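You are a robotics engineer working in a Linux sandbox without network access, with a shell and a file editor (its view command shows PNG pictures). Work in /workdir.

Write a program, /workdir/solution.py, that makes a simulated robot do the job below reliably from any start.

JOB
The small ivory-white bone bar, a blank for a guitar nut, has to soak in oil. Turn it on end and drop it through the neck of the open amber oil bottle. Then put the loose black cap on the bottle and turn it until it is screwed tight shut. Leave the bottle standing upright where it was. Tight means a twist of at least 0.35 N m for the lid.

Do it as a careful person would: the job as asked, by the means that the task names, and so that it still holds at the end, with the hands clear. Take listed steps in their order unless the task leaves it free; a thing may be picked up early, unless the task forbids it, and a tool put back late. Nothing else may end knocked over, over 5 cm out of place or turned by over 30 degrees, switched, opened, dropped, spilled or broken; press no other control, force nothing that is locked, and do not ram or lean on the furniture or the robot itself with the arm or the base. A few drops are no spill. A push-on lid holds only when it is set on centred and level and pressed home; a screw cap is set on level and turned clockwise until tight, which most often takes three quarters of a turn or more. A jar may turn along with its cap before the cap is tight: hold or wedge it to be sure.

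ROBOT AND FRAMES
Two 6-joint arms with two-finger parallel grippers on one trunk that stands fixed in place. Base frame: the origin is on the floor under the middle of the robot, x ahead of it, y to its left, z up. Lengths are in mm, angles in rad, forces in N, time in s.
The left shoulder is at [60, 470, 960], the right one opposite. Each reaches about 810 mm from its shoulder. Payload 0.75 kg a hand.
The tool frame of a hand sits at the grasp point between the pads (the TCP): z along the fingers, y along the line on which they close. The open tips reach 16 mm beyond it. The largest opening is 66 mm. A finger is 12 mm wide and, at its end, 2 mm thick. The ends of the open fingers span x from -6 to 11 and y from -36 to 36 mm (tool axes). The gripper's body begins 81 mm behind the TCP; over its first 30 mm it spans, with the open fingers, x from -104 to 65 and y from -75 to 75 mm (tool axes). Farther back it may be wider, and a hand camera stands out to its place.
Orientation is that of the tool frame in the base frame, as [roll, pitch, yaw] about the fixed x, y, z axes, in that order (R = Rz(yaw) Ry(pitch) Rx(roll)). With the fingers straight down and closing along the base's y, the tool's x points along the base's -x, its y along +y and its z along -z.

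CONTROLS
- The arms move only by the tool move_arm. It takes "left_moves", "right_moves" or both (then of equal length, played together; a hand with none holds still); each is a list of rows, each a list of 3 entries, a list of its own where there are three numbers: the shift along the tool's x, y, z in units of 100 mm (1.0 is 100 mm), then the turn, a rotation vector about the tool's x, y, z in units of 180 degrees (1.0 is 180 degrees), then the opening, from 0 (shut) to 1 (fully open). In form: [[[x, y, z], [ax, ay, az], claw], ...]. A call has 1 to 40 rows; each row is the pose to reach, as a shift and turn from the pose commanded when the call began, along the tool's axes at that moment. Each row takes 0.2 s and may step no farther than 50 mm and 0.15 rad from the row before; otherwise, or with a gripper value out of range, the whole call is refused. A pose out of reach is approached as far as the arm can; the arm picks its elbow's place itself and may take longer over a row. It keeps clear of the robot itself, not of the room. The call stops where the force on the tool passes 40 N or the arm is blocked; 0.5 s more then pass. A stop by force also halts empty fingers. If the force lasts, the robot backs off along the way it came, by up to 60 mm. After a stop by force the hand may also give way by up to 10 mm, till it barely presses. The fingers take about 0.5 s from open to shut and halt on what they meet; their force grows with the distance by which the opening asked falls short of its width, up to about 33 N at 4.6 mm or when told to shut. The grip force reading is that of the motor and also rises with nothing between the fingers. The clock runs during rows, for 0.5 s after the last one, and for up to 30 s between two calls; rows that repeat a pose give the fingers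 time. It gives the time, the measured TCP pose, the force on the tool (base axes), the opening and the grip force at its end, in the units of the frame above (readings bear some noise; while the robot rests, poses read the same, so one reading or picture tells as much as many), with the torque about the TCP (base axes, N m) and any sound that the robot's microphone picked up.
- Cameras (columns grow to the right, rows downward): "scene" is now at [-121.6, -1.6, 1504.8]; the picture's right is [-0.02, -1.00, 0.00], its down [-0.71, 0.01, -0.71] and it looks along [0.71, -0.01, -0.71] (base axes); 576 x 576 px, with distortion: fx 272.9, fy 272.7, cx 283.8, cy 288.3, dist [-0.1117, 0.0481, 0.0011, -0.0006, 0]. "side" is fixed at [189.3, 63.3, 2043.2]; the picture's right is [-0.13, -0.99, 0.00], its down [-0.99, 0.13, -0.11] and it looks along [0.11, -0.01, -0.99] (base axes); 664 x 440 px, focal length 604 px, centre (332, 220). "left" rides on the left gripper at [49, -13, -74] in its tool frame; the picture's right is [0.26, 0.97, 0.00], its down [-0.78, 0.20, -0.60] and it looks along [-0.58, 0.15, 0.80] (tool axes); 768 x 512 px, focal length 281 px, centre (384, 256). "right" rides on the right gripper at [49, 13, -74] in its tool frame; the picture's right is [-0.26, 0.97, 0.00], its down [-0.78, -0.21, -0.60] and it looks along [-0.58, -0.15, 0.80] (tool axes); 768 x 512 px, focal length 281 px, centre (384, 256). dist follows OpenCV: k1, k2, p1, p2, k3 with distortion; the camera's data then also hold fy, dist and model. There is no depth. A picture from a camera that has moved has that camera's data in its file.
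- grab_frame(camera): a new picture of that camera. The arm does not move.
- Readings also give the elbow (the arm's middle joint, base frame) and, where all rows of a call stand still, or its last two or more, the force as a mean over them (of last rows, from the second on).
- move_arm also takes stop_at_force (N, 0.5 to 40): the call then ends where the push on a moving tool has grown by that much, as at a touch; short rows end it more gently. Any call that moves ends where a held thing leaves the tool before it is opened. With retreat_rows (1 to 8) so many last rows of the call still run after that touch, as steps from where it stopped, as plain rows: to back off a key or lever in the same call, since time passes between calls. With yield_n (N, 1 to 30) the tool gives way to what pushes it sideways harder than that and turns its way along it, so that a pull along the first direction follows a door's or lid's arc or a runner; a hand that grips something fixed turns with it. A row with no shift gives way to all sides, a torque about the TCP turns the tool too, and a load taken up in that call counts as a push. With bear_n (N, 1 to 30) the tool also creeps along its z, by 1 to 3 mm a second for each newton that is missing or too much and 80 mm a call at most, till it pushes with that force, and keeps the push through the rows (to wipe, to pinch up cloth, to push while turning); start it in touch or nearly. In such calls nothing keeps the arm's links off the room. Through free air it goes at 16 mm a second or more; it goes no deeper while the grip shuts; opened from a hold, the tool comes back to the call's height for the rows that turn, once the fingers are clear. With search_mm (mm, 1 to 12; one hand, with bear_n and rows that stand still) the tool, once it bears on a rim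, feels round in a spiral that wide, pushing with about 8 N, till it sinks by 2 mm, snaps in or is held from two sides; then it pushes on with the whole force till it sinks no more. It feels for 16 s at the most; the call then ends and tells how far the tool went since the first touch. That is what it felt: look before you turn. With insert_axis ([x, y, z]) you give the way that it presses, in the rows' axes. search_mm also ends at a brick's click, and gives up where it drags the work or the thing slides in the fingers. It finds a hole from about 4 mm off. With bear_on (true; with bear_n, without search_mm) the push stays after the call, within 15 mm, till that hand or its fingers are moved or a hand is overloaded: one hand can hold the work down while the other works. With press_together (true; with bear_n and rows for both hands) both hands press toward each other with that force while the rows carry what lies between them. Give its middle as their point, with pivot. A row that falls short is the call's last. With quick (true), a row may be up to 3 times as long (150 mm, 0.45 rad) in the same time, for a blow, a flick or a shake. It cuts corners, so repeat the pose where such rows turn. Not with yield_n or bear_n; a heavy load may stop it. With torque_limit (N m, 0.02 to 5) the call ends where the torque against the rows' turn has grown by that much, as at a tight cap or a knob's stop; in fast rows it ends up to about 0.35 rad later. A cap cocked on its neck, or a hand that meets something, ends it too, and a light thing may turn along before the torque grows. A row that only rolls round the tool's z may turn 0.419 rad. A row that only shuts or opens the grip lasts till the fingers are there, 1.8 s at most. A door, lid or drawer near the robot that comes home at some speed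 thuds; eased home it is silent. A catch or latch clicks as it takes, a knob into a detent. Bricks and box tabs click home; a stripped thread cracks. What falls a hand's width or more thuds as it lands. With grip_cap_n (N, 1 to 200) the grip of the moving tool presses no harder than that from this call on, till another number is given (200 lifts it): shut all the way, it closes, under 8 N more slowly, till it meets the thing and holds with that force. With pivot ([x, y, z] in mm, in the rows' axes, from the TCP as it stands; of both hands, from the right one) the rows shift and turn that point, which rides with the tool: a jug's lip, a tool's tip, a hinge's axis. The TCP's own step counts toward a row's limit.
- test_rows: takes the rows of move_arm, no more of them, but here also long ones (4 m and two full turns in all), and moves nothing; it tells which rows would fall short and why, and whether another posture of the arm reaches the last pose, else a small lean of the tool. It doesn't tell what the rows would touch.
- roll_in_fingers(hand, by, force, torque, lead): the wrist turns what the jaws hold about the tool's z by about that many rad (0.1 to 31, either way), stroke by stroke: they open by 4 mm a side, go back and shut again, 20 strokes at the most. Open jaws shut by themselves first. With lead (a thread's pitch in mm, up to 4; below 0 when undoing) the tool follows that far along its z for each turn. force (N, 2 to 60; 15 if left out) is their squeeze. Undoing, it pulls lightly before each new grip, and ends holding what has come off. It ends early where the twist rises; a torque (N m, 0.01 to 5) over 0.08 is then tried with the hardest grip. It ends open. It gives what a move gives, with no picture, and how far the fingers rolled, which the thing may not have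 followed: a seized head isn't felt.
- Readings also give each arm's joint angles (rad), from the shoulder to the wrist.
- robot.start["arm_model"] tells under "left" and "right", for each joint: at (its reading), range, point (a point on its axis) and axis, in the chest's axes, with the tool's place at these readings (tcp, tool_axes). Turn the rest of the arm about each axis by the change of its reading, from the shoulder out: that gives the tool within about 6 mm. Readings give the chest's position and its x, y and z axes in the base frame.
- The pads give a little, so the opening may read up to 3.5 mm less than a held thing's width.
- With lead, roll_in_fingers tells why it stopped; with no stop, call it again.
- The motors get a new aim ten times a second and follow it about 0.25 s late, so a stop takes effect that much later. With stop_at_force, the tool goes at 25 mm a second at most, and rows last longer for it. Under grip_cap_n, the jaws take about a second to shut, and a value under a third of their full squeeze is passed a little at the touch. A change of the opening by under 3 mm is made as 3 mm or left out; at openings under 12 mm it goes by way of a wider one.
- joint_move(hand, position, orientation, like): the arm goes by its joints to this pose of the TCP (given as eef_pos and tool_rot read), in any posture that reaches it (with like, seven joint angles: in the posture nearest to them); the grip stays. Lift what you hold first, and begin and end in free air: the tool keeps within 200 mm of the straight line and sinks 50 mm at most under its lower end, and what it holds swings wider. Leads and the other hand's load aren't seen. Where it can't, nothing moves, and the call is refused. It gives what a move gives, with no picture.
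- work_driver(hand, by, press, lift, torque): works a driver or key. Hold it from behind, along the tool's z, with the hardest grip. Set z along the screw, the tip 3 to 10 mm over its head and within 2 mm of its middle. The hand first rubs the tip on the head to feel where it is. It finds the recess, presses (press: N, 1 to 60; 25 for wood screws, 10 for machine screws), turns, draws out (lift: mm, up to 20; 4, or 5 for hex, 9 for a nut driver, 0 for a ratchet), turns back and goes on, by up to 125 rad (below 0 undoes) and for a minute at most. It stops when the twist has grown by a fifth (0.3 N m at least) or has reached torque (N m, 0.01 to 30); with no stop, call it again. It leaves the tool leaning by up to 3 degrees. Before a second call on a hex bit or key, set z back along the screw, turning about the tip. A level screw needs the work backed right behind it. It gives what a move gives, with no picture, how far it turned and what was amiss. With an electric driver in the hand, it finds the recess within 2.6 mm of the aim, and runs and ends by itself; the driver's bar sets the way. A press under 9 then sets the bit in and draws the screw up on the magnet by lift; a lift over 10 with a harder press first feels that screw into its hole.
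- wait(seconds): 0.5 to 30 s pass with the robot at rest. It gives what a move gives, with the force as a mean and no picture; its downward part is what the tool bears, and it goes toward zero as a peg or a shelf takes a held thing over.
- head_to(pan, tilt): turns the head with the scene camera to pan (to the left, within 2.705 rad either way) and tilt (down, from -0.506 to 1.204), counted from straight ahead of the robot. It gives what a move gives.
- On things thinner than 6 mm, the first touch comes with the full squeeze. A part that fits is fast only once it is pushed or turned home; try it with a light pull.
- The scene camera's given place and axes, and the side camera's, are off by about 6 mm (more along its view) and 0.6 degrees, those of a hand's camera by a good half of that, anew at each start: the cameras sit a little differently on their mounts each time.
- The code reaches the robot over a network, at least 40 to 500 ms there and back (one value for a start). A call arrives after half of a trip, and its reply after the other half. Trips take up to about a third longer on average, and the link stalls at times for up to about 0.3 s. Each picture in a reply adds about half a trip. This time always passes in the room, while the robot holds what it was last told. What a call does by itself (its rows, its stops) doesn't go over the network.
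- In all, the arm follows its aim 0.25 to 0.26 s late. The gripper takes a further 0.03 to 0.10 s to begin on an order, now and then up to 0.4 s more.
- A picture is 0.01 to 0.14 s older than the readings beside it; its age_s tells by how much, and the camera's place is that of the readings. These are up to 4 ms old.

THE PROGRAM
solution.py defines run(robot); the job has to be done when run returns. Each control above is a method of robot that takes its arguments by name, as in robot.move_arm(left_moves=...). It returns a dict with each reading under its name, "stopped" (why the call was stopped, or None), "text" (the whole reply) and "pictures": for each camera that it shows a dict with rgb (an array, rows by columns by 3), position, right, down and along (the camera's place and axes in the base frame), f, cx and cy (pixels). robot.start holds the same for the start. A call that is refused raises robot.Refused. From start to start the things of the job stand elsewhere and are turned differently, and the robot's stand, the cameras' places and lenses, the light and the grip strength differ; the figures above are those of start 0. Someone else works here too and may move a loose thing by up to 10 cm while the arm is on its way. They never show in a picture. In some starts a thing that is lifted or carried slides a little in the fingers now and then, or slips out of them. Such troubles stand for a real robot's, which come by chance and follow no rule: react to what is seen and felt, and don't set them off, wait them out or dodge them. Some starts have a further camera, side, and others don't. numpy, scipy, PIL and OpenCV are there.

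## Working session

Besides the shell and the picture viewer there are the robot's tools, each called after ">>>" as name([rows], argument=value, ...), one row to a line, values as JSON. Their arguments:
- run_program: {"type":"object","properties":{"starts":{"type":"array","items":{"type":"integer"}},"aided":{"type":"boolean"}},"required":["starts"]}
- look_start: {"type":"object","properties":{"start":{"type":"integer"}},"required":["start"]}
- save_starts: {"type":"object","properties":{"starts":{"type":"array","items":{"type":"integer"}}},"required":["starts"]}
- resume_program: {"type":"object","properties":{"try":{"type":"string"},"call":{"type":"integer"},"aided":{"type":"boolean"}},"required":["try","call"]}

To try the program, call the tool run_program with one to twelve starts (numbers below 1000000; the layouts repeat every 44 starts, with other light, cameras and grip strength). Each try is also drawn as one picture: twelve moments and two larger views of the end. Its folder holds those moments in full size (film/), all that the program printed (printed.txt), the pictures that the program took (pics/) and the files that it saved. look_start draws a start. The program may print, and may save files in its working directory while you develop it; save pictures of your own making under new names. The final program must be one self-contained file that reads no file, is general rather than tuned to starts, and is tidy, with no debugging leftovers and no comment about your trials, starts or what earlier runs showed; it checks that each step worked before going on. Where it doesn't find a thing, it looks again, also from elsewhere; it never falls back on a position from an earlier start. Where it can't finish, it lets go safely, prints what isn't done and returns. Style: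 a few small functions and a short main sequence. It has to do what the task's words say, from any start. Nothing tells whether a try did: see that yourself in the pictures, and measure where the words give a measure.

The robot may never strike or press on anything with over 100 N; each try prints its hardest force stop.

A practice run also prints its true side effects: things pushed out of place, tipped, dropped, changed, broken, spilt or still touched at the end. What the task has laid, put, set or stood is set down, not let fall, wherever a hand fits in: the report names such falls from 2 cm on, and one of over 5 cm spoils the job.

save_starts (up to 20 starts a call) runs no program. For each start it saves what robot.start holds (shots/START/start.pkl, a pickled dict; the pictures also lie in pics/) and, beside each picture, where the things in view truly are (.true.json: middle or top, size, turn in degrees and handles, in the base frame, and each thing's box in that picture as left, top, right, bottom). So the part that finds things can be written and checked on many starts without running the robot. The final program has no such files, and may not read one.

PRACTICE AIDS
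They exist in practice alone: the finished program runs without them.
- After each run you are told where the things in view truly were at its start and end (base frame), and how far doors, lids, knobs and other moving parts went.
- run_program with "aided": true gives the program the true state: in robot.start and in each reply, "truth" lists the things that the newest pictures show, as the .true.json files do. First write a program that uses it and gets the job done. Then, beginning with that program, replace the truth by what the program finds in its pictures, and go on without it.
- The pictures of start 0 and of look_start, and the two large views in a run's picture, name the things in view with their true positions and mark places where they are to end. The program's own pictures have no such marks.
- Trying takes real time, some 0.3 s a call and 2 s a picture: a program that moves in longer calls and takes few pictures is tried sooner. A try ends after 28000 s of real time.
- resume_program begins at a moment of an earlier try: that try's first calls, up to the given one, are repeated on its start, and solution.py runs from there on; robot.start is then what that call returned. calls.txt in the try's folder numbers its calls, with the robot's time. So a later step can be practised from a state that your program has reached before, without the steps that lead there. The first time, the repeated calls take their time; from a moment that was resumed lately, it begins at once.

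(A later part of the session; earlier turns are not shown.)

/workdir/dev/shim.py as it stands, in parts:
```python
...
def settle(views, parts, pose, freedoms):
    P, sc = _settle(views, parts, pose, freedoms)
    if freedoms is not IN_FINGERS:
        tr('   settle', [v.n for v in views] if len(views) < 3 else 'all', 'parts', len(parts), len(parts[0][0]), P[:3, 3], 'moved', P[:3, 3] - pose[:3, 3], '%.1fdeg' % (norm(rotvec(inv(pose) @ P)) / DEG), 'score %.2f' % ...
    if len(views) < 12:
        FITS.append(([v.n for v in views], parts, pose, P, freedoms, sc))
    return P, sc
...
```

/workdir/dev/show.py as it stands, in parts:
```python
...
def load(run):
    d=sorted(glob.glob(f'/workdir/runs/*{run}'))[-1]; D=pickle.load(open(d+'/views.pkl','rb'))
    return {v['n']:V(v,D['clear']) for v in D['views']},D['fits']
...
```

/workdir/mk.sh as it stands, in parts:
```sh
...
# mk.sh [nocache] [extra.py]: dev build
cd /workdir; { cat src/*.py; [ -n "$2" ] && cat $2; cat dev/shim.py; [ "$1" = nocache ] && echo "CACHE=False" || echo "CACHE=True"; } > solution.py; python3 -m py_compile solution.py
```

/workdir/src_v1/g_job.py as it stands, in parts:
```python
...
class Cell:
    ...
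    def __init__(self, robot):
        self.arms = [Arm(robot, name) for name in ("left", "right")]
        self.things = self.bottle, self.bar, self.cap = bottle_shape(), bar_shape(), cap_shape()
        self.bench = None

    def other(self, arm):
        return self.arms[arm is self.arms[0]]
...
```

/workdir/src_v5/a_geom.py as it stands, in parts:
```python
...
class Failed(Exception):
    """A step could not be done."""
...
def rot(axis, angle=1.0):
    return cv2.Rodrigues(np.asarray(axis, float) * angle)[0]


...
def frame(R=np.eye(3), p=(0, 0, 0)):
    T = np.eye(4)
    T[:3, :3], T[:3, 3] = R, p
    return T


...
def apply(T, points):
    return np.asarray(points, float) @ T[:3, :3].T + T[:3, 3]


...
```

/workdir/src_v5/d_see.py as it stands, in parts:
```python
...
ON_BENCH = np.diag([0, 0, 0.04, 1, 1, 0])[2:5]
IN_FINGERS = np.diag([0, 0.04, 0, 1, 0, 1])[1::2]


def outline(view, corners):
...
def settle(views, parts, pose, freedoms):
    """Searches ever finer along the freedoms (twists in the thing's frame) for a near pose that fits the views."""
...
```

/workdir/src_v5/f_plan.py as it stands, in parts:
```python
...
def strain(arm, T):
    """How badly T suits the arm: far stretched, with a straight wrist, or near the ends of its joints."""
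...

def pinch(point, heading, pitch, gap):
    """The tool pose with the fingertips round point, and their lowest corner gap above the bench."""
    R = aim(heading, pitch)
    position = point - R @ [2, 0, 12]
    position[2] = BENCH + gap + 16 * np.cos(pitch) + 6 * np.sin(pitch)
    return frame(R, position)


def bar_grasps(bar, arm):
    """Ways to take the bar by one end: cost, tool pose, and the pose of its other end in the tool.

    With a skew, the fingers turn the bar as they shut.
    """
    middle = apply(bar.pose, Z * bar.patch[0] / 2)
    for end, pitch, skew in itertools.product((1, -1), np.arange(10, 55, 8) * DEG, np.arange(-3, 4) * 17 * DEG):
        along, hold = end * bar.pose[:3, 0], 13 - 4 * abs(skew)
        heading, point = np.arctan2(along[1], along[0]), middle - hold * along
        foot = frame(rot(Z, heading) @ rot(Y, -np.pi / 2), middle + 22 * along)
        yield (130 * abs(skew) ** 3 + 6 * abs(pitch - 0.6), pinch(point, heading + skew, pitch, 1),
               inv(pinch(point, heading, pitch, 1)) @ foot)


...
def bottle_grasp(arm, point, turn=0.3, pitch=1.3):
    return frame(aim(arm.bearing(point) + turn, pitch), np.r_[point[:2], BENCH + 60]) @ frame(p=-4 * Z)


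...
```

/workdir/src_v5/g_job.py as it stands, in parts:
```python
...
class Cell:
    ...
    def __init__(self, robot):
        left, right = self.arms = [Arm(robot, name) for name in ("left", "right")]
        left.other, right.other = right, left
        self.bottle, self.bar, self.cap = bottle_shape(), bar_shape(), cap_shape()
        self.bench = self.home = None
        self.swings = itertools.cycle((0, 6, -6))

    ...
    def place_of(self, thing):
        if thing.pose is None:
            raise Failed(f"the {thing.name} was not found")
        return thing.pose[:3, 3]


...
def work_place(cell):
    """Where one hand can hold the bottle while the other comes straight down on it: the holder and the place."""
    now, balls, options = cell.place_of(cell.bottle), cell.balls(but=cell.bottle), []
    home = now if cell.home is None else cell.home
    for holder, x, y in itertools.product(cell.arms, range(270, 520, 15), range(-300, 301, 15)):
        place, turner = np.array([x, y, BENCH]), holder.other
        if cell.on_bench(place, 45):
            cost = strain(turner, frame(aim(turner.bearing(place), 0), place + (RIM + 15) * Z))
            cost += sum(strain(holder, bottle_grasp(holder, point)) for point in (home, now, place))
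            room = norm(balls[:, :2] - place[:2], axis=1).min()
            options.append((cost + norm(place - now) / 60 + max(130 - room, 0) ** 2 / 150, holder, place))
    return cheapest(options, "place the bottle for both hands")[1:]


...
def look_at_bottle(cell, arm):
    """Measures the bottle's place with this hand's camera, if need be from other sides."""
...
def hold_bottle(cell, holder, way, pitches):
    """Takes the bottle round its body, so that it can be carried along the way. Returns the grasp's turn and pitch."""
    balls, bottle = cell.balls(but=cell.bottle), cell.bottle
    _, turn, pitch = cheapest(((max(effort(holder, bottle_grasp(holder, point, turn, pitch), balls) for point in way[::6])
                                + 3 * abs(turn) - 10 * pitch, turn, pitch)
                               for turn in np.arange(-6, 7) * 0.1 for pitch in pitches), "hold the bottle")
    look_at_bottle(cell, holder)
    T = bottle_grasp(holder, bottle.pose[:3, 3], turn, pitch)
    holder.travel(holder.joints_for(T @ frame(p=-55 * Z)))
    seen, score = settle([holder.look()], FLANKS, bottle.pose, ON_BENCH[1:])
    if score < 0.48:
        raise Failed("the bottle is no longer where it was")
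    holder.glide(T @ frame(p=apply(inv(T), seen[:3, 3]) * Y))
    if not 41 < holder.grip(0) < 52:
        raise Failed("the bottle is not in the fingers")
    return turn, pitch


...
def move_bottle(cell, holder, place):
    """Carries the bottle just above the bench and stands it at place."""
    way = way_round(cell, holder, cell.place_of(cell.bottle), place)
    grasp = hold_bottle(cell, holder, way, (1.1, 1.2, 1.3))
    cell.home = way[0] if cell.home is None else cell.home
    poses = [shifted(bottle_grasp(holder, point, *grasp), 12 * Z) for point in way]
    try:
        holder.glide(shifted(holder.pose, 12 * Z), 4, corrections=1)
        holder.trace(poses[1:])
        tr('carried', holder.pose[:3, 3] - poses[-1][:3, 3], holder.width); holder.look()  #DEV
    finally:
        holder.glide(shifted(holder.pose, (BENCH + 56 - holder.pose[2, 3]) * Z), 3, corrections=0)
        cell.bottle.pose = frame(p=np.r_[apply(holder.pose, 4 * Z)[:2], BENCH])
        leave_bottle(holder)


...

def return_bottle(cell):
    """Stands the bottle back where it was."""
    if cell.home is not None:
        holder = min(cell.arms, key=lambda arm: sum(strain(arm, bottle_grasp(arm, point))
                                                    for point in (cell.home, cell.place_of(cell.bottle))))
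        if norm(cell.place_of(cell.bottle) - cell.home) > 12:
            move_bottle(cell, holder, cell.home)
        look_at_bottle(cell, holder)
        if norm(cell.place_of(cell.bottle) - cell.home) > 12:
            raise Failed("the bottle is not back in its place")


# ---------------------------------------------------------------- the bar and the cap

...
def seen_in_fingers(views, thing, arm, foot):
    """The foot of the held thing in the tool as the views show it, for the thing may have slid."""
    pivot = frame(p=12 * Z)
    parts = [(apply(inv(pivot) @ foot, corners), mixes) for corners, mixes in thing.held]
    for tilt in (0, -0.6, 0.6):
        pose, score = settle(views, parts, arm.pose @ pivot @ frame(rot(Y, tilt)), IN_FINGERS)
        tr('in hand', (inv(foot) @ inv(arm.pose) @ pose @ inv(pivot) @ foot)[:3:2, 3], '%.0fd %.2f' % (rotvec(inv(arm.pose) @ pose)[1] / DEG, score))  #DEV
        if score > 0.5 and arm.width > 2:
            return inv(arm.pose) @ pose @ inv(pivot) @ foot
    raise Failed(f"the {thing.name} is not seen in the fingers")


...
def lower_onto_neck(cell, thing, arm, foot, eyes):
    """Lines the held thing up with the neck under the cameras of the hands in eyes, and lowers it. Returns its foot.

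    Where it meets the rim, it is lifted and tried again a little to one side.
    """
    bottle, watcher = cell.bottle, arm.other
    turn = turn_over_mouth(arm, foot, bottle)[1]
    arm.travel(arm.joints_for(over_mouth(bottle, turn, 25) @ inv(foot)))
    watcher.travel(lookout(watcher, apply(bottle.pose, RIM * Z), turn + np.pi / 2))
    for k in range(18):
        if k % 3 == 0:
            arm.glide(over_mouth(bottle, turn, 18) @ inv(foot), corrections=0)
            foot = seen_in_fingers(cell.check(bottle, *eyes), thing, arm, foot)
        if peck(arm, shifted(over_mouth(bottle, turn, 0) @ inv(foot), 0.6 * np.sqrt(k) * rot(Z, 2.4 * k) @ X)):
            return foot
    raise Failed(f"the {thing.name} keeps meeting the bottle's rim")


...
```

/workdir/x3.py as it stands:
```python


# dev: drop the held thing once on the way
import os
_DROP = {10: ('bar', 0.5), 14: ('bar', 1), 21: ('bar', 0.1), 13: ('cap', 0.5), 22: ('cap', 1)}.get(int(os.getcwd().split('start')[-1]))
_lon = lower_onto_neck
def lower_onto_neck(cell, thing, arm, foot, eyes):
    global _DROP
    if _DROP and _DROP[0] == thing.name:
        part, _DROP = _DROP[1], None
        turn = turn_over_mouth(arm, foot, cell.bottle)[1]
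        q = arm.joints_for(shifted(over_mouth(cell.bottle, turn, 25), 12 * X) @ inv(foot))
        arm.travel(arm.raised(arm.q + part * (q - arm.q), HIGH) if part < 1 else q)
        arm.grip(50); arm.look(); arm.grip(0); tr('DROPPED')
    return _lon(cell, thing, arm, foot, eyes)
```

```bash
cd /workdir && cat dev/ed.py && python3 - <<'EOF'
def sub(f,a,b):
    s=open(f).read(); assert s.count(a)==1,(f,a,s.count(a)); open(f,'w').write(s.replace(a,b))
g='src/g_job.py'
sub(g,"""        self.bench = self.home = None
""","""        self.bench = None
        self.origins = {}                       # for each hand that has carried the bottle, where it first took it
""")
sub(g,"""    home = now if cell.home is None else cell.home
""","")
sub(g,"for point in (home, now, place))","for point in (now, now, place))")
sub(g,"""    cell.home = way[0] if cell.home is None else cell.home
""","""    cell.origins.setdefault(holder, way[0])
""")
s=open(g).read()
a=s.index('def return_bottle'); b=s.index('# ---------------------------------------------------------------- the bar and the cap')
s=s[:a]+'''def return_bottle(cell):
    """Undoes the carries, the last one first, so that the bottle ends neither moved nor turned."""
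    for holder, origin in reversed(list(cell.origins.items())):
        if norm(cell.place_of(cell.bottle) - origin) > 12:
            move_bottle(cell, holder, origin)
        look_at_bottle(cell, holder)
        if norm(cell.place_of(cell.bottle) - origin) > 12:
            raise Failed("the bottle is not back in its place")
        del cell.origins[holder]


'''+s[b:]
open(g,'w').write(s)
sub(g,"cost += sum(strain(holder, bottle_grasp(holder, point)) for point in (now, now, place))",
      "cost += 2 * strain(holder, bottle_grasp(holder, now)) + strain(holder, bottle_grasp(holder, place))")
sub(g,"""        pose, score = settle(views, parts, arm.pose @ pivot @ frame(rot(Y, tilt)), IN_FINGERS)
""","""        pose = settle(views, parts, arm.pose @ pivot @ frame(rot(Y, tilt)), IN_FINGERS)[0]
        pose, score = settle(views, parts, pose, NUDGES)
""")
sub(g,"0.6 * np.sqrt(k)","0.5 * np.sqrt(k)")
sub('src/d_see.py',"""IN_FINGERS = np.diag([0, 0.04, 0, 1, 0, 1])[1::2]
""","""IN_FINGERS = np.diag([0, 0.04, 0, 1, 0, 1])[1::2]
NUDGES = np.diag([0, 0, 0, 0.4, 0.4, 0.4])[3:]
""")
f='src/f_plan.py'
sub(f,"""    middle = apply(bar.pose, Z * bar.patch[0] / 2)
""","""    middle, gap = apply(bar.pose, Z * bar.patch[0] / 2), bar.patch[0] - 8
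""")
sub(f,"pinch(point, heading + skew, pitch, 1)","pinch(point, heading + skew, pitch, gap)")
sub(f,"pinch(point, heading, pitch, 1)","pinch(point, heading, pitch, gap)")
sub('dev/shim.py',"if freedoms is not IN_FINGERS:","if freedoms is not IN_FINGERS and freedoms is not NUDGES:")
EOF
grep -n "home" src/*.py
cat > ev12.py <<'EOF'
"""effect of the second (nudge) fit on the recorded in-hand fits of the bar, and on false fits"""
import sys,re,glob; sys.path.insert(0,'dev')
from show import *
np.set_printoptions(precision=1,suppress=True,linewidth=200)
for d in sorted(glob.glob('runs/03[0-2]_start*')):
    try: v,fits=load(d.split('/')[-1])
    except Exception: continue
    out=[]
    for ns,parts,P0,P1,F,sc in fits:
        if len(F)==3 and F[0,1] and (len(ns)==1 or sc<.6):
            P2,s2=settle([v[n] for n in ns],parts,P1,NUDGES); out.append('%s %.2f>%.2f %s'%('bar' if len(ns)==1 else 'cap',sc,s2,(inv(P1)@P2)[:3,3]))
    print(d[5:],' | '.join(out[:6]))
EOF
python3 ev12.py
```

```text
def sub(f,a,b,n=1):
    f='/workdir/'+f; s=open(f).read(); assert s.count(a)>=1,(f,a); s=s.replace(a,b) if n==0 else s.replace(a,b,n); open(f,'w').write(s)
def span(f,a,b,new):
    f='/workdir/'+f; s=open(f).read(); i=s.index(a); j=s.index(b,i) if b else len(s); open(f,'w').write(s[:i]+new+s[j:])
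030_start10 bar 0.79>0.79 [0. 0. 0.] | bar 0.74>0.75 [ 0.  -0.1 -0.1]
030_start11 bar 0.75>0.75 [ 0.1 -0.  -0.1] | bar 0.61>0.61 [ 0.4 -0.4 -0.2]
030_start13 bar 0.72>0.72 [-0.1 -0.   0.1] | bar 0.62>0.64 [0.1 0.  0.1]
030_start14 bar 0.80>0.80 [ 0.1  0.1 -0.1] | bar 0.72>0.74 [ 0.  -0.1  0.2]
030_start15 bar 0.75>0.77 [-0.3 -0.4 -0.5] | bar 0.69>0.68 [-0.1 -0.1  0. ]
030_start16 bar 0.76>0.76 [-0.2  0.2  0.1] | bar 0.61>0.60 [ 0. -0.  0.]
030_start17 bar 0.81>0.82 [-0.1 -0.   0. ] | bar 0.68>0.68 [ 0.3 -0.3 -0.1]
030_start19 bar 0.77>0.78 [ 0.  -0.  -0.1] | bar 0.63>0.64 [-0.5 -0.5  0.1]
030_start21 bar 0.80>0.80 [ 0.  0. -0.] | bar 0.76>0.75 [ 0.1 -0.   0. ]
030_start22 bar 0.76>0.76 [-0.1 -0.1  0. ] | bar 0.65>0.65 [-0.  -0.1  0. ]
032_start0 bar 0.83>0.85 [ 0.2 -0.3 -0. ] | bar 0.73>0.76 [-0.4 -2.1  0.3]
032_start10 bar 0.22>0.22 [0.  0.1 0. ] | bar 0.50>0.50 [-0.1  0.2  0.1] | bar 0.49>0.49 [ 0.1 -0.  -0.1] | bar 0.69>0.70 [-0.  -0.1  0. ] | bar 0.67>0.68 [-0.  0.  0.]
032_start13 bar 0.81>0.81 [-0.1 -0.2  0.1] | bar 0.70>0.71 [-0.   0.   0.1] | cap 0.56>0.58 [ 0.1 -0.1 -0.1] | cap 0.28>0.29 [ 0.1 -0.7  0.3] | cap 0.39>0.39 [-3.4 -1.6  1.5]
032_start14 bar 0.80>0.81 [-0. -0. -0.] | bar 0.32>0.31 [-0.  0. -0.] | bar 0.36>0.35 [0.  0.1 0.1]
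032_start21 bar 0.42>0.44 [-0.1 -0.   0.2] | bar 0.24>0.22 [ 0.2  1.1 -0.2] | bar 0.13>0.13 [ 0.  0. -0.] | bar 0.85>0.85 [ 0. -0. -0.] | bar 0.82>0.82 [ 0.   0.1 -0. ]
032_start22 bar 0.83>0.83 [ 0.  0. -0.] | bar 0.67>0.67 [-0.2 -0.2 -0.1] | cap 0.18>0.18 [ 0.   0.1 -0. ] | cap 0.12>0.16 [ 0.2 -0.7  1. ] | cap 0.25>0.24 [-0.1 -0.3  0.2]
032_start24 bar 0.84>0.85 [ 0.1 -0.  -0.1] | bar 0.82>0.82 [-0.  -0.1  0.1] | cap 0.56>0.67 [ 0.3  1.  -0. ] | cap 0.56>0.67 [0.1 1.1 0.4] | cap 0.54>0.68 [-0.2  1.7  0.5] | cap 0.56>0.67 [0.  1.  0.5]
032_start25 bar 0.65>0.66 [ 1.8 -0.6 -1.3] | bar 0.79>0.79 [ 0.1  0.  -0. ]
032_start5 bar 0.83>0.84 [ 0.   0.  -0.1] | bar 0.84>0.85 [-0.1 -0.2  0.2]
032_start7 bar 0.71>0.71 [-0.   0.   0.1] | bar 0.57>0.56 [0.1 0.2 0.1]
```

```bash
cd /workdir && python3 - <<'EOF'
import sys; sys.path.insert(0,'dev')
from ed import *
g='src/g_job.py'
sub(g,"""    cell.origins.setdefault(holder, way[0])
""","")
sub(g,"""        raise Failed("the bottle is not in the fingers")
    return turn, pitch""","""        raise Failed("the bottle is not in the fingers")
    cell.origins.setdefault(holder, bottle.pose[:3, 3])
    return turn, pitch""")
sub(g,"# for each hand that has carried the bottle, where it first took it","# for each hand that has held the bottle, where it first took it")
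EOF
./mk.sh c x3.py
```

```text
(no output)
```

>>> run_program(starts=[10,24,26,27,38,39,40,41,42,43], aided=true)

```text
start 10: the program ran to its end; ended at 591 s after 292 calls; force stops 0; side effects: none; picture: runs/034_start10/film.png
truly, at the start (base frame, mm): bone nut blank middle [587.0, 156.0, 904.0], turned 127.0 degrees; fretboard oil bottle middle [580.0, -119.0, 964.0], turned 150.0 degrees; mahogany offcut middle [310.0, 488.0, 933.0], turned -135.0 degrees; blue pencil middle [446.0, 407.0, 906.0], turned -162.0 degrees; inner handscrew handle middle [495.0, 457.0, 927.0], turned to -0.0 degrees (shut 0.0, open 360.0); spiral notepad middle [491.0, 515.0, 905.0], turned -156.0 degrees; fret spacing card middle [399.0, 298.0, 902.0], turned -152.0 degrees; loose ebony fretboard middle [481.0, 602.0, 912.0], turned -177.0 degrees; blue masking tape roll middle [551.0, 372.0, 971.0], turned -90.0 degrees; wooden handscrew clamp middle [533.0, 414.0, 925.0], turned -153.0 degrees; green bench mat middle [466.0, 617.0, 901.0], turned -90.0 degrees; small glue bottle middle [492.0, 644.0, 911.0], turned -178.0 degrees; handscrew jaw middle [569.0, 376.0, 925.0], turned to -0.0 degrees (shut -12.0, open 38.0); guitar neck middle [344.0, 786.0, 976.0], turned 18.0 degrees; outer handscrew handle middle [577.0, 295.0, 926.0], turned to -0.0 degrees (shut 0.0, open 360.0); black eraser middle [583.0, 654.0, 914.0], turned -84.0 degrees
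truly, at the end (base frame, mm): bone nut blank middle [584.0, -108.0, 926.0], turned 115.0 degrees; fretboard oil bottle middle [585.0, -110.0, 964.0], turned 153.0 degrees; mahogany offcut middle [310.0, 488.0, 933.0], turned -135.0 degrees; blue pencil middle [446.0, 407.0, 906.0], turned -162.0 degrees; inner handscrew handle middle [495.0, 457.0, 927.0], turned to -0.0 degrees (shut 0.0, open 360.0); spiral notepad middle [491.0, 515.0, 905.0], turned -156.0 degrees; fret spacing card middle [399.0, 298.0, 902.0], turned -152.0 degrees; loose ebony fretboard middle [481.0, 602.0, 912.0], turned -177.0 degrees; blue masking tape roll middle [551.0, 372.0, 971.0], turned -90.0 degrees; wooden handscrew clamp middle [533.0, 414.0, 925.0], turned -153.0 degrees; green bench mat middle [466.0, 617.0, 901.0], turned -90.0 degrees; small glue bottle middle [492.0, 644.0, 911.0], turned -178.0 degrees; handscrew jaw middle [569.0, 376.0, 925.0], turned to -0.0 degrees (shut -12.0, open 38.0); guitar neck middle [344.0, 786.0, 976.0], turned 18.0 degrees; outer handscrew handle middle [577.0, 295.0, 926.0], turned to -0.0 degrees (shut 0.0, open 360.0); black eraser middle [583.0, 654.0, 914.0], turned -84.0 degrees
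truly, parts that move: inner handscrew handle turns from 0 (shut) to 360 (open) degrees: -0 at the start, -0 to -0 on the way, -0 at the end; handscrew jaw turns from -12 (shut) to 38 (open) degrees: -0 at the start, -0 to -0 on the way, -0 at the end; outer handscrew handle turns from 0 (shut) to 360 (open) degrees: -0 at the start, -0 to -0 on the way, -0 at the end; blue bar clamp handle turns from 0 (shut) to 360 (open) degrees: -0 at the start, -0 to -0 on the way, -0 at the end; blue bar clamp pad slides from 0 (shut) to 25 (open) mm: -0 at the start, -0 to -0 on the way, -0 at the end; blue bar clamp jaw slides from 0 (shut) to 420 (open) mm: 0 at the start, 0 to 0 on the way, 0 at the end; grey bar clamp pad slides from 0 (shut) to 25 (open) mm: 0 at the start, 0 to 0 on the way, 0 at the end
Could not drop the bar into the bottle: the bar is not seen in the fingers.
Done.

start 24: the program ran to its end; ended at 691 s after 274 calls; force stops 0; side effects: none; picture: runs/034_start24/film.png
truly, at the start (base frame, mm): bone nut blank middle [398.0, 127.0, 904.0], turned 81.0 degrees; fretboard oil bottle middle [610.0, 127.0, 964.0], turned 96.0 degrees; lid middle [460.0, 80.0, 908.0], turned -90.0 degrees; fret spacing card middle [399.0, 498.0, 902.0], turned -152.0 degrees
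truly, at the end (base frame, mm): bone nut blank middle [625.0, 123.0, 926.0], turned -14.0 degrees; fretboard oil bottle middle [617.0, 122.0, 964.0], turned 92.0 degrees; fret spacing card middle [399.0, 498.0, 902.0], turned -152.0 degrees; mahogany offcut middle [310.0, 688.0, 933.0], turned -135.0 degrees; blue pencil middle [446.0, 607.0, 906.0], turned -162.0 degrees; blue masking tape roll middle [551.0, 572.0, 971.0], turned -90.0 degrees; wooden handscrew clamp middle [533.0, 614.0, 925.0], turned -153.0 degrees; inner handscrew handle middle [495.0, 657.0, 927.0], turned to -0.0 degrees (shut 0.0, open 360.0); outer handscrew handle middle [577.0, 495.0, 926.0], turned to -0.0 degrees (shut 0.0, open 360.0); handscrew jaw middle [569.0, 576.0, 925.0], turned to -0.0 degrees (shut -12.0, open 38.0); spiral notepad middle [491.0, 715.0, 905.0], turned -156.0 degrees; loose ebony fretboard middle [481.0, 802.0, 912.0], turned -177.0 degrees
truly, parts that move: outer handscrew handle turns from 0 (shut) to 360 (open) degrees: -0 at the start, -0 to -0 on the way, -0 at the end; handscrew jaw turns from -12 (shut) to 38 (open) degrees: -0 at the start, -0 to -0 on the way, -0 at the end; blue bar clamp pad slides from 0 (shut) to 25 (open) mm: -0 at the start, -0 to -0 on the way, -0 at the end; blue bar clamp handle turns from 0 (shut) to 360 (open) degrees: -0 at the start, -0 to -0 on the way, -0 at the end; blue bar clamp jaw slides from 0 (shut) to 420 (open) mm: 0 at the start, 0 to 0 on the way, 0 at the end; inner handscrew handle turns from 0 (shut) to 360 (open) degrees: -0 at the start, -0 to -0 on the way, -0 at the end; grey bar clamp handle turns from 0 (shut) to 360 (open) degrees: 0 at the start, 0 to 0 on the way, 0 at the end; grey bar clamp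 jaw slides from 0 (shut) to 420 (open) mm: 0 at the start, 0 to 0 on the way, 0 at the end
Done.

start 26: the program ran to its end; ended at 586 s after 309 calls; force stops 0; side effects: none; picture: runs/034_start26/film.png
truly, at the start (base frame, mm): bone nut blank middle [300.0, -31.0, 904.0], turned -179.0 degrees; fretboard oil bottle middle [490.0, -25.0, 964.0], turned 52.0 degrees; mahogany offcut middle [310.0, 438.0, 933.0], turned -135.0 degrees; loose ebony fretboard middle [481.0, 552.0, 912.0], turned -177.0 degrees; inner handscrew handle middle [495.0, 407.0, 927.0], turned to -0.0 degrees (shut 0.0, open 360.0); blue pencil middle [446.0, 357.0, 906.0], turned -162.0 degrees; spiral notepad middle [491.0, 465.0, 905.0], turned -156.0 degrees; green bench mat middle [466.0, 567.0, 901.0], turned -90.0 degrees; guitar neck middle [344.0, 736.0, 976.0], turned 18.0 degrees; wooden handscrew clamp middle [533.0, 364.0, 925.0], turned -153.0 degrees; small glue bottle middle [492.0, 594.0, 911.0], turned -178.0 degrees; blue masking tape roll middle [551.0, 322.0, 971.0], turned -90.0 degrees; fret spacing card middle [399.0, 248.0, 902.0], turned -152.0 degrees; handscrew jaw middle [569.0, 326.0, 925.0], turned to -0.0 degrees (shut -12.0, open 38.0); black eraser middle [583.0, 604.0, 914.0], turned -84.0 degrees; try square middle [586.0, 558.0, 911.0], turned -73.0 degrees
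truly, at the end (base frame, mm): bone nut blank middle [489.0, -23.0, 925.0], turned 82.0 degrees; fretboard oil bottle middle [493.0, -31.0, 964.0], turned 47.0 degrees; mahogany offcut middle [310.0, 438.0, 933.0], turned -135.0 degrees; loose ebony fretboard middle [481.0, 552.0, 912.0], turned -177.0 degrees; inner handscrew handle middle [495.0, 407.0, 927.0], turned to -0.0 degrees (shut 0.0, open 360.0); blue pencil middle [446.0, 357.0, 906.0], turned -162.0 degrees; spiral notepad middle [491.0, 465.0, 905.0], turned -156.0 degrees; green bench mat middle [466.0, 567.0, 901.0], turned -90.0 degrees; guitar neck middle [344.0, 736.0, 976.0], turned 18.0 degrees; wooden handscrew clamp middle [533.0, 364.0, 925.0], turned -153.0 degrees; small glue bottle middle [492.0, 594.0, 911.0], turned -178.0 degrees; blue masking tape roll middle [551.0, 322.0, 971.0], turned -90.0 degrees; fret spacing card middle [399.0, 248.0, 902.0], turned -152.0 degrees; handscrew jaw middle [569.0, 326.0, 925.0], turned to -0.0 degrees (shut -12.0, open 38.0); black eraser middle [583.0, 604.0, 914.0], turned -84.0 degrees; try square middle [586.0, 558.0, 911.0], turned -73.0 degrees
truly, parts that move: inner handscrew handle turns from 0 (shut) to 360 (open) degrees: -0 at the start, -0 to -0 on the way, -0 at the end; handscrew jaw turns from -12 (shut) to 38 (open) degrees: -0 at the start, -0 to -0 on the way, -0 at the end; outer handscrew handle turns from 0 (shut) to 360 (open) degrees: -0 at the start, -0 to -0 on the way, -0 at the end; blue bar clamp pad slides from 0 (shut) to 25 (open) mm: -0 at the start, -0 to -0 on the way, -0 at the end; blue bar clamp jaw slides from 0 (shut) to 420 (open) mm: 0 at the start, 0 to 0 on the way, 0 at the end; blue bar clamp handle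 turns from 0 (shut) to 360 (open) degrees: -0 at the start, -0 to -0 on the way, -0 at the end
Done.

start 27: the program ran to its end; ended at 571 s after 294 calls; force stops 0; side effects: none; picture: runs/034_start27/film.png
truly, at the start (base frame, mm): bone nut blank middle [641.0, 193.0, 904.0], turned -47.0 degrees; fretboard oil bottle middle [518.0, 82.0, 964.0], turned 173.0 degrees; mahogany offcut middle [310.0, 588.0, 933.0], turned -135.0 degrees; fret spacing card middle [399.0, 398.0, 902.0], turned -152.0 degrees; blue pencil middle [446.0, 507.0, 906.0], turned -162.0 degrees; blue masking tape roll middle [551.0, 472.0, 971.0], turned -90.0 degrees; inner handscrew handle middle [495.0, 557.0, 927.0], turned to -0.0 degrees (shut 0.0, open 360.0); wooden handscrew clamp middle [533.0, 514.0, 925.0], turned -153.0 degrees; spiral notepad middle [491.0, 615.0, 905.0], turned -156.0 degrees; handscrew jaw middle [569.0, 476.0, 925.0], turned to -0.0 degrees (shut -12.0, open 38.0); outer handscrew handle middle [577.0, 395.0, 926.0], turned to -0.0 degrees (shut 0.0, open 360.0); loose ebony fretboard middle [481.0, 702.0, 912.0], turned -177.0 degrees; green bench mat middle [466.0, 717.0, 901.0], turned -90.0 degrees; small glue bottle middle [492.0, 744.0, 911.0], turned -178.0 degrees
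truly, at the end (base frame, mm): bone nut blank middle [521.0, 76.0, 926.0], turned 18.0 degrees; fretboard oil bottle middle [525.0, 74.0, 964.0], turned 169.0 degrees; mahogany offcut middle [310.0, 588.0, 933.0], turned -135.0 degrees; fret spacing card middle [399.0, 398.0, 902.0], turned -152.0 degrees; blue pencil middle [446.0, 507.0, 906.0], turned -162.0 degrees; blue masking tape roll middle [551.0, 472.0, 971.0], turned -90.0 degrees; inner handscrew handle middle [495.0, 557.0, 927.0], turned to -0.0 degrees (shut 0.0, open 360.0); wooden handscrew clamp middle [533.0, 514.0, 925.0], turned -153.0 degrees; spiral notepad middle [491.0, 615.0, 905.0], turned -156.0 degrees; handscrew jaw middle [569.0, 476.0, 925.0], turned to -0.0 degrees (shut -12.0, open 38.0); outer handscrew handle middle [577.0, 395.0, 926.0], turned to -0.0 degrees (shut 0.0, open 360.0); loose ebony fretboard middle [481.0, 702.0, 912.0], turned -177.0 degrees; green bench mat middle [466.0, 717.0, 901.0], turned -90.0 degrees; small glue bottle middle [492.0, 744.0, 911.0], turned -178.0 degrees
truly, parts that move: inner handscrew handle turns from 0 (shut) to 360 (open) degrees: -0 at the start, -0 to -0 on the way, -0 at the end; handscrew jaw turns from -12 (shut) to 38 (open) degrees: -0 at the start, -0 to -0 on the way, -0 at the end; outer handscrew handle turns from 0 (shut) to 360 (open) degrees: -0 at the start, -0 to -0 on the way, -0 at the end; blue bar clamp pad slides from 0 (shut) to 25 (open) mm: -0 at the start, -0 to -0 on the way, -0 at the end; blue bar clamp jaw slides from 0 (shut) to 420 (open) mm: 0 at the start, 0 to 0 on the way, 0 at the end; blue bar clamp handle turns from 0 (shut) to 360 (open) degrees: -0 at the start, -0 to -0 on the way, -0 at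 the end
Done.

start 38: the program ran to its end; ended at 569 s after 308 calls; force stops 0; side effects: none; picture: runs/034_start38/film.png
truly, at the start (base frame, mm): bone nut blank middle [372.0, 177.0, 904.0], turned 103.0 degrees; fretboard oil bottle middle [396.0, 99.0, 964.0], turned -57.0 degrees; fret spacing card middle [399.0, 298.0, 902.0], turned -152.0 degrees; mahogany offcut middle [310.0, 488.0, 933.0], turned -135.0 degrees; blue masking tape roll middle [551.0, 372.0, 971.0], turned -90.0 degrees; blue pencil middle [446.0, 407.0, 906.0], turned -162.0 degrees; outer handscrew handle middle [577.0, 295.0, 926.0], turned to -0.0 degrees (shut 0.0, open 360.0); wooden handscrew clamp middle [533.0, 414.0, 925.0], turned -153.0 degrees; inner handscrew handle middle [495.0, 457.0, 927.0], turned to -0.0 degrees (shut 0.0, open 360.0); handscrew jaw middle [569.0, 376.0, 925.0], turned to -0.0 degrees (shut -12.0, open 38.0)
truly, at the end (base frame, mm): bone nut blank middle [392.0, 87.0, 925.0], turned 58.0 degrees; fretboard oil bottle middle [399.0, 93.0, 964.0], turned -64.0 degrees; mahogany offcut middle [310.0, 488.0, 933.0], turned -135.0 degrees; blue pencil middle [446.0, 407.0, 906.0], turned -162.0 degrees; inner handscrew handle middle [495.0, 457.0, 927.0], turned to -0.0 degrees (shut 0.0, open 360.0); spiral notepad middle [491.0, 515.0, 905.0], turned -156.0 degrees; loose ebony fretboard middle [481.0, 602.0, 912.0], turned -177.0 degrees; fret spacing card middle [399.0, 298.0, 902.0], turned -152.0 degrees; blue masking tape roll middle [551.0, 372.0, 971.0], turned -90.0 degrees; wooden handscrew clamp middle [533.0, 414.0, 925.0], turned -153.0 degrees; green bench mat middle [466.0, 617.0, 901.0], turned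 -90.0 degrees; small glue bottle middle [492.0, 644.0, 911.0], turned -178.0 degrees; handscrew jaw middle [569.0, 376.0, 925.0], turned to -0.0 degrees (shut -12.0, open 38.0); guitar neck middle [344.0, 786.0, 976.0], turned 18.0 degrees; outer handscrew handle middle [577.0, 295.0, 926.0], turned to -0.0 degrees (shut 0.0, open 360.0); black eraser middle [583.0, 654.0, 914.0], turned -84.0 degrees
truly, parts that move: outer handscrew handle turns from 0 (shut) to 360 (open) degrees: -0 at the start, -0 to -0 on the way, -0 at the end; inner handscrew handle turns from 0 (shut) to 360 (open) degrees: -0 at the start, -0 to -0 on the way, -0 at the end; handscrew jaw turns from -12 (shut) to 38 (open) degrees: -0 at the start, -0 to -0 on the way, -0 at the end; blue bar clamp pad slides from 0 (shut) to 25 (open) mm: -0 at the start, -0 to -0 on the way, -0 at the end; blue bar clamp jaw slides from 0 (shut) to 420 (open) mm: 0 at the start, 0 to 0 on the way, 0 at the end; blue bar clamp handle turns from 0 (shut) to 360 (open) degrees: -0 at the start, -0 to -0 on the way, -0 at the end; grey bar clamp handle turns from 0 (shut) to 360 (open) degrees: 0 at the start, 0 to 0 on the way, 0 at the end
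Done.

start 39: the program ran to its end; ended at 513 s after 288 calls; force stops 0; side effects: none; picture: runs/034_start39/film.png
truly, at the start (base frame, mm): bone nut blank middle [607.0, 115.0, 904.0], turned 84.0 degrees; fretboard oil bottle middle [434.0, 58.0, 964.0], turned 18.0 degrees; mahogany offcut middle [310.0, 488.0, 933.0], turned -135.0 degrees; blue pencil middle [446.0, 407.0, 906.0], turned -162.0 degrees; inner handscrew handle middle [495.0, 457.0, 927.0], turned to -0.0 degrees (shut 0.0, open 360.0); spiral notepad middle [491.0, 515.0, 905.0], turned -156.0 degrees; fret spacing card middle [399.0, 298.0, 902.0], turned -152.0 degrees; loose ebony fretboard middle [481.0, 602.0, 912.0], turned -177.0 degrees; blue masking tape roll middle [551.0, 372.0, 971.0], turned -90.0 degrees; wooden handscrew clamp middle [533.0, 414.0, 925.0], turned -153.0 degrees; green bench mat middle [466.0, 617.0, 901.0], turned -90.0 degrees; handscrew jaw middle [569.0, 376.0, 925.0], turned to -0.0 degrees (shut -12.0, open 38.0); small glue bottle middle [492.0, 644.0, 911.0], turned -178.0 degrees; guitar neck middle [344.0, 786.0, 976.0], turned 18.0 degrees; outer handscrew handle middle [577.0, 295.0, 926.0], turned to -0.0 degrees (shut 0.0, open 360.0); black eraser middle [583.0, 654.0, 914.0], turned -84.0 degrees
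truly, at the end (base frame, mm): bone nut blank middle [435.0, 57.0, 926.0], turned 56.0 degrees; fretboard oil bottle middle [436.0, 57.0, 964.0], turned 19.0 degrees; mahogany offcut middle [310.0, 488.0, 933.0], turned -135.0 degrees; blue pencil middle [446.0, 407.0, 906.0], turned -162.0 degrees; inner handscrew handle middle [495.0, 457.0, 927.0], turned to -0.0 degrees (shut 0.0, open 360.0); spiral notepad middle [491.0, 515.0, 905.0], turned -156.0 degrees; fret spacing card middle [399.0, 298.0, 902.0], turned -152.0 degrees; loose ebony fretboard middle [481.0, 602.0, 912.0], turned -177.0 degrees; blue masking tape roll middle [551.0, 372.0, 971.0], turned -90.0 degrees; wooden handscrew clamp middle [533.0, 414.0, 925.0], turned -153.0 degrees; green bench mat middle [466.0, 617.0, 901.0], turned -90.0 degrees; handscrew jaw middle [569.0, 376.0, 925.0], turned to -0.0 degrees (shut -12.0, open 38.0); small glue bottle middle [492.0, 644.0, 911.0], turned -178.0 degrees; outer handscrew handle middle [577.0, 295.0, 926.0], turned to -0.0 degrees (shut 0.0, open 360.0); black eraser middle [583.0, 654.0, 914.0], turned -84.0 degrees; try square middle [586.0, 608.0, 911.0], turned -73.0 degrees
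truly, parts that move: inner handscrew handle turns from 0 (shut) to 360 (open) degrees: -0 at the start, -0 to -0 on the way, -0 at the end; handscrew jaw turns from -12 (shut) to 38 (open) degrees: -0 at the start, -0 to -0 on the way, -0 at the end; outer handscrew handle turns from 0 (shut) to 360 (open) degrees: -0 at the start, -0 to -0 on the way, -0 at the end; blue bar clamp pad slides from 0 (shut) to 25 (open) mm: -0 at the start, -0 to -0 on the way, -0 at the end; blue bar clamp jaw slides from 0 (shut) to 420 (open) mm: 0 at the start, 0 to 0 on the way, 0 at the end; blue bar clamp handle turns from 0 (shut) to 360 (open) degrees: -0 at the start, -0 to -0 on the way, -0 at the end; grey bar clamp handle turns from 0 (shut) to 360 (open) degrees: 0 at the start, 0 to 0 on the way, 0 at the end; grey bar clamp jaw slides from 0 (shut) to 420 (open) mm: 0 at the start, 0 to 0 on the way, 0 at the end
Done.

start 40: the program ran to its end; ended at 680 s after 308 calls; force stops 0; side effects: none; picture: runs/034_start40/film.png
truly, at the start (base frame, mm): bone nut blank middle [397.0, -167.0, 904.0], turned 85.0 degrees; fretboard oil bottle middle [345.0, -57.0, 964.0], turned 22.0 degrees; lid middle [540.0, -80.0, 908.0], turned 90.0 degrees; outer handscrew handle middle [423.0, -494.0, 926.0], turned to -0.0 degrees (shut 0.0, open 360.0)
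truly, at the end (base frame, mm): bone nut blank middle [344.0, -59.0, 926.0], turned -79.0 degrees; fretboard oil bottle middle [347.0, -60.0, 964.0], turned 22.0 degrees; blue masking tape roll middle [449.0, -572.0, 971.0], turned 90.0 degrees; outer handscrew handle middle [423.0, -494.0, 926.0], turned to -0.0 degrees (shut 0.0, open 360.0); handscrew jaw middle [431.0, -576.0, 925.0], turned to -0.0 degrees (shut -12.0, open 38.0); wooden handscrew clamp middle [467.0, -614.0, 925.0], turned 27.0 degrees; inner handscrew handle middle [506.0, -656.0, 927.0], turned to -0.0 degrees (shut 0.0, open 360.0); steel hook rule middle [375.0, -745.0, 907.0], turned -19.0 degrees; blue pencil middle [554.0, -607.0, 906.0], turned 18.0 degrees; fret spacing card middle [601.0, -498.0, 902.0], turned 28.0 degrees; spiral notepad middle [510.0, -715.0, 905.0], turned 24.0 degrees; lid middle [347.0, -60.0, 1024.0], turned -174.0 degrees
truly, parts that move: outer handscrew handle turns from 0 (shut) to 360 (open) degrees: -0 at the start, -0 to -0 on the way, -0 at the end; handscrew jaw turns from -12 (shut) to 38 (open) degrees: -0 at the start, -0 to -0 on the way, -0 at the end; inner handscrew handle turns from 0 (shut) to 360 (open) degrees: -0 at the start, -0 to -0 on the way, -0 at the end
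Done.

start 41: the program ran to its end; ended at 652 s after 340 calls; force stops 0; side effects: none; picture: runs/034_start41/film.png
truly, at the start (base frame, mm): bone nut blank middle [558.0, 71.0, 904.0], turned 153.0 degrees; fretboard oil bottle middle [555.0, 131.0, 964.0], turned 85.0 degrees; mahogany offcut middle [310.0, 588.0, 933.0], turned -135.0 degrees; fret spacing card middle [399.0, 398.0, 902.0], turned -152.0 degrees; blue pencil middle [446.0, 507.0, 906.0], turned -162.0 degrees; blue masking tape roll middle [551.0, 472.0, 971.0], turned -90.0 degrees; inner handscrew handle middle [495.0, 557.0, 927.0], turned to -0.0 degrees (shut 0.0, open 360.0); wooden handscrew clamp middle [533.0, 514.0, 925.0], turned -153.0 degrees; spiral notepad middle [491.0, 615.0, 905.0], turned -156.0 degrees; handscrew jaw middle [569.0, 476.0, 925.0], turned to -0.0 degrees (shut -12.0, open 38.0); outer handscrew handle middle [577.0, 395.0, 926.0], turned to -0.0 degrees (shut 0.0, open 360.0); loose ebony fretboard middle [481.0, 702.0, 912.0], turned -177.0 degrees; green bench mat middle [466.0, 717.0, 901.0], turned -90.0 degrees; small glue bottle middle [492.0, 744.0, 911.0], turned -178.0 degrees
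truly, at the end (base frame, mm): bone nut blank middle [555.0, 120.0, 925.0], turned -98.0 degrees; fretboard oil bottle middle [556.0, 129.0, 964.0], turned 86.0 degrees; mahogany offcut middle [310.0, 588.0, 933.0], turned -135.0 degrees; fret spacing card middle [399.0, 398.0, 902.0], turned -152.0 degrees; blue pencil middle [446.0, 507.0, 906.0], turned -162.0 degrees; blue masking tape roll middle [551.0, 472.0, 971.0], turned -90.0 degrees; inner handscrew handle middle [495.0, 557.0, 927.0], turned to -0.0 degrees (shut 0.0, open 360.0); wooden handscrew clamp middle [533.0, 514.0, 925.0], turned -153.0 degrees; spiral notepad middle [491.0, 615.0, 905.0], turned -156.0 degrees; handscrew jaw middle [569.0, 476.0, 925.0], turned to -0.0 degrees (shut -12.0, open 38.0); outer handscrew handle middle [577.0, 395.0, 926.0], turned to -0.0 degrees (shut 0.0, open 360.0); loose ebony fretboard middle [481.0, 702.0, 912.0], turned -177.0 degrees; green bench mat middle [466.0, 717.0, 901.0], turned -90.0 degrees; small glue bottle middle [492.0, 744.0, 911.0], turned -178.0 degrees; lid middle [556.0, 129.0, 1024.0], turned -74.0 degrees
truly, parts that move: inner handscrew handle turns from 0 (shut) to 360 (open) degrees: -0 at the start, -0 to -0 on the way, -0 at the end; handscrew jaw turns from -12 (shut) to 38 (open) degrees: -0 at the start, -0 to -0 on the way, -0 at the end; outer handscrew handle turns from 0 (shut) to 360 (open) degrees: -0 at the start, -0 to -0 on the way, -0 at the end; blue bar clamp pad slides from 0 (shut) to 25 (open) mm: -0 at the start, -0 to -0 on the way, -0 at the end; blue bar clamp jaw slides from 0 (shut) to 420 (open) mm: 0 at the start, 0 to 0 on the way, 0 at the end; blue bar clamp handle turns from 0 (shut) to 360 (open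) degrees: -0 at the start, -0 to -0 on the way, -0 at the end
Could not drop the bar into the bottle: the bar is no longer where it was.
Done.

start 42: the program ran to its end; ended at 569 s after 289 calls; force stops 0; side effects: none; picture: runs/034_start42/film.png
truly, at the start (base frame, mm): bone nut blank middle [623.0, 150.0, 904.0], turned -31.0 degrees; fretboard oil bottle middle [535.0, 131.0, 964.0], turned 138.0 degrees; mahogany offcut middle [310.0, 588.0, 933.0], turned -135.0 degrees; fret spacing card middle [399.0, 398.0, 902.0], turned -152.0 degrees; blue pencil middle [446.0, 507.0, 906.0], turned -162.0 degrees; blue masking tape roll middle [551.0, 472.0, 971.0], turned -90.0 degrees; inner handscrew handle middle [495.0, 557.0, 927.0], turned to -0.0 degrees (shut 0.0, open 360.0); wooden handscrew clamp middle [533.0, 514.0, 925.0], turned -153.0 degrees; spiral notepad middle [491.0, 615.0, 905.0], turned -156.0 degrees; handscrew jaw middle [569.0, 476.0, 925.0], turned to -0.0 degrees (shut -12.0, open 38.0); outer handscrew handle middle [577.0, 395.0, 926.0], turned to -0.0 degrees (shut 0.0, open 360.0); loose ebony fretboard middle [481.0, 702.0, 912.0], turned -177.0 degrees; green bench mat middle [466.0, 717.0, 901.0], turned -90.0 degrees; small glue bottle middle [492.0, 744.0, 911.0], turned -178.0 degrees
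truly, at the end (base frame, mm): bone nut blank middle [536.0, 128.0, 926.0], turned 19.0 degrees; fretboard oil bottle middle [536.0, 126.0, 964.0], turned 127.0 degrees; mahogany offcut middle [310.0, 588.0, 933.0], turned -135.0 degrees; fret spacing card middle [399.0, 398.0, 902.0], turned -152.0 degrees; blue pencil middle [446.0, 507.0, 906.0], turned -162.0 degrees; blue masking tape roll middle [551.0, 472.0, 971.0], turned -90.0 degrees; inner handscrew handle middle [495.0, 557.0, 927.0], turned to -0.0 degrees (shut 0.0, open 360.0); wooden handscrew clamp middle [533.0, 514.0, 925.0], turned -153.0 degrees; spiral notepad middle [491.0, 615.0, 905.0], turned -156.0 degrees; handscrew jaw middle [569.0, 476.0, 925.0], turned to -0.0 degrees (shut -12.0, open 38.0); outer handscrew handle middle [577.0, 395.0, 926.0], turned to -0.0 degrees (shut 0.0, open 360.0); loose ebony fretboard middle [481.0, 702.0, 912.0], turned -177.0 degrees; green bench mat middle [466.0, 717.0, 901.0], turned -90.0 degrees; small glue bottle middle [492.0, 744.0, 911.0], turned -178.0 degrees; lid middle [536.0, 126.0, 1024.0], turned 15.0 degrees
truly, parts that move: inner handscrew handle turns from 0 (shut) to 360 (open) degrees: -0 at the start, -0 to -0 on the way, -0 at the end; handscrew jaw turns from -12 (shut) to 38 (open) degrees: -0 at the start, -0 to -0 on the way, -0 at the end; outer handscrew handle turns from 0 (shut) to 360 (open) degrees: -0 at the start, -0 to -0 on the way, -0 at the end; blue bar clamp pad slides from 0 (shut) to 25 (open) mm: -0 at the start, -0 to -0 on the way, -0 at the end; blue bar clamp jaw slides from 0 (shut) to 420 (open) mm: 0 at the start, 0 to 0 on the way, 0 at the end; blue bar clamp handle turns from 0 (shut) to 360 (open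) degrees: -0 at the start, -0 to -0 on the way, -0 at the end; grey bar clamp handle turns from 0 (shut) to 360 (open) degrees: 0 at the start, 0 to 0 on the way, 0 at the end; grey bar clamp jaw slides from 0 (shut) to 420 (open) mm: 0 at the start, 0 to 0 on the way, 0 at the end
Done.

start 43: the program ran to its end; ended at 609 s after 335 calls; force stops 0; side effects: none; picture: runs/034_start43/film.png
truly, at the start (base frame, mm): bone nut blank middle [356.0, 83.0, 904.0], turned -128.0 degrees; fretboard oil bottle middle [294.0, 8.0, 964.0], turned 90.0 degrees; mahogany offcut middle [310.0, 438.0, 933.0], turned -135.0 degrees; loose ebony fretboard middle [481.0, 552.0, 912.0], turned -177.0 degrees; inner handscrew handle middle [495.0, 407.0, 927.0], turned to -0.0 degrees (shut 0.0, open 360.0); blue pencil middle [446.0, 357.0, 906.0], turned -162.0 degrees; spiral notepad middle [491.0, 465.0, 905.0], turned -156.0 degrees; green bench mat middle [466.0, 567.0, 901.0], turned -90.0 degrees; guitar neck middle [344.0, 736.0, 976.0], turned 18.0 degrees; wooden handscrew clamp middle [533.0, 364.0, 925.0], turned -153.0 degrees; small glue bottle middle [492.0, 594.0, 911.0], turned -178.0 degrees; blue masking tape roll middle [551.0, 322.0, 971.0], turned -90.0 degrees; fret spacing card middle [399.0, 248.0, 902.0], turned -152.0 degrees; handscrew jaw middle [569.0, 326.0, 925.0], turned to -0.0 degrees (shut -12.0, open 38.0); black eraser middle [583.0, 604.0, 914.0], turned -84.0 degrees; try square middle [586.0, 558.0, 911.0], turned -73.0 degrees
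truly, at the end (base frame, mm): bone nut blank middle [295.0, 4.0, 926.0], turned 143.0 degrees; fretboard oil bottle middle [296.0, 5.0, 964.0], turned 89.0 degrees; mahogany offcut middle [310.0, 438.0, 933.0], turned -135.0 degrees; loose ebony fretboard middle [481.0, 552.0, 912.0], turned -177.0 degrees; inner handscrew handle middle [495.0, 407.0, 927.0], turned to -0.0 degrees (shut 0.0, open 360.0); blue pencil middle [446.0, 357.0, 906.0], turned -162.0 degrees; spiral notepad middle [491.0, 465.0, 905.0], turned -156.0 degrees; green bench mat middle [466.0, 567.0, 901.0], turned -90.0 degrees; guitar neck middle [344.0, 736.0, 976.0], turned 18.0 degrees; wooden handscrew clamp middle [533.0, 364.0, 925.0], turned -153.0 degrees; small glue bottle middle [492.0, 594.0, 911.0], turned -178.0 degrees; blue masking tape roll middle [551.0, 322.0, 971.0], turned -90.0 degrees; fret spacing card middle [399.0, 248.0, 902.0], turned -152.0 degrees; handscrew jaw middle [569.0, 326.0, 925.0], turned to -0.0 degrees (shut -12.0, open 38.0); black eraser middle [583.0, 604.0, 914.0], turned -84.0 degrees; try square middle [586.0, 558.0, 911.0], turned -73.0 degrees
truly, parts that move: inner handscrew handle turns from 0 (shut) to 360 (open) degrees: -0 at the start, -0 to -0 on the way, -0 at the end; handscrew jaw turns from -12 (shut) to 38 (open) degrees: -0 at the start, -0 to -0 on the way, -0 at the end; outer handscrew handle turns from 0 (shut) to 360 (open) degrees: -0 at the start, -0 to -0 on the way, -0 at the end; blue bar clamp pad slides from 0 (shut) to 25 (open) mm: -0 at the start, -0 to -0 on the way, -0 at the end; blue bar clamp jaw slides from 0 (shut) to 420 (open) mm: 0 at the start, 0 to 0 on the way, 0 at the end; blue bar clamp handle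 turns from 0 (shut) to 360 (open) degrees: -0 at the start, -0 to -0 on the way, -0 at the end; grey bar clamp jaw slides from 0 (shut) to 420 (open) mm: 0 at the start, 0 to 0 on the way, 0 at the end
Could not drop the bar into the bottle: the bar is no longer where it was.
Done.
```

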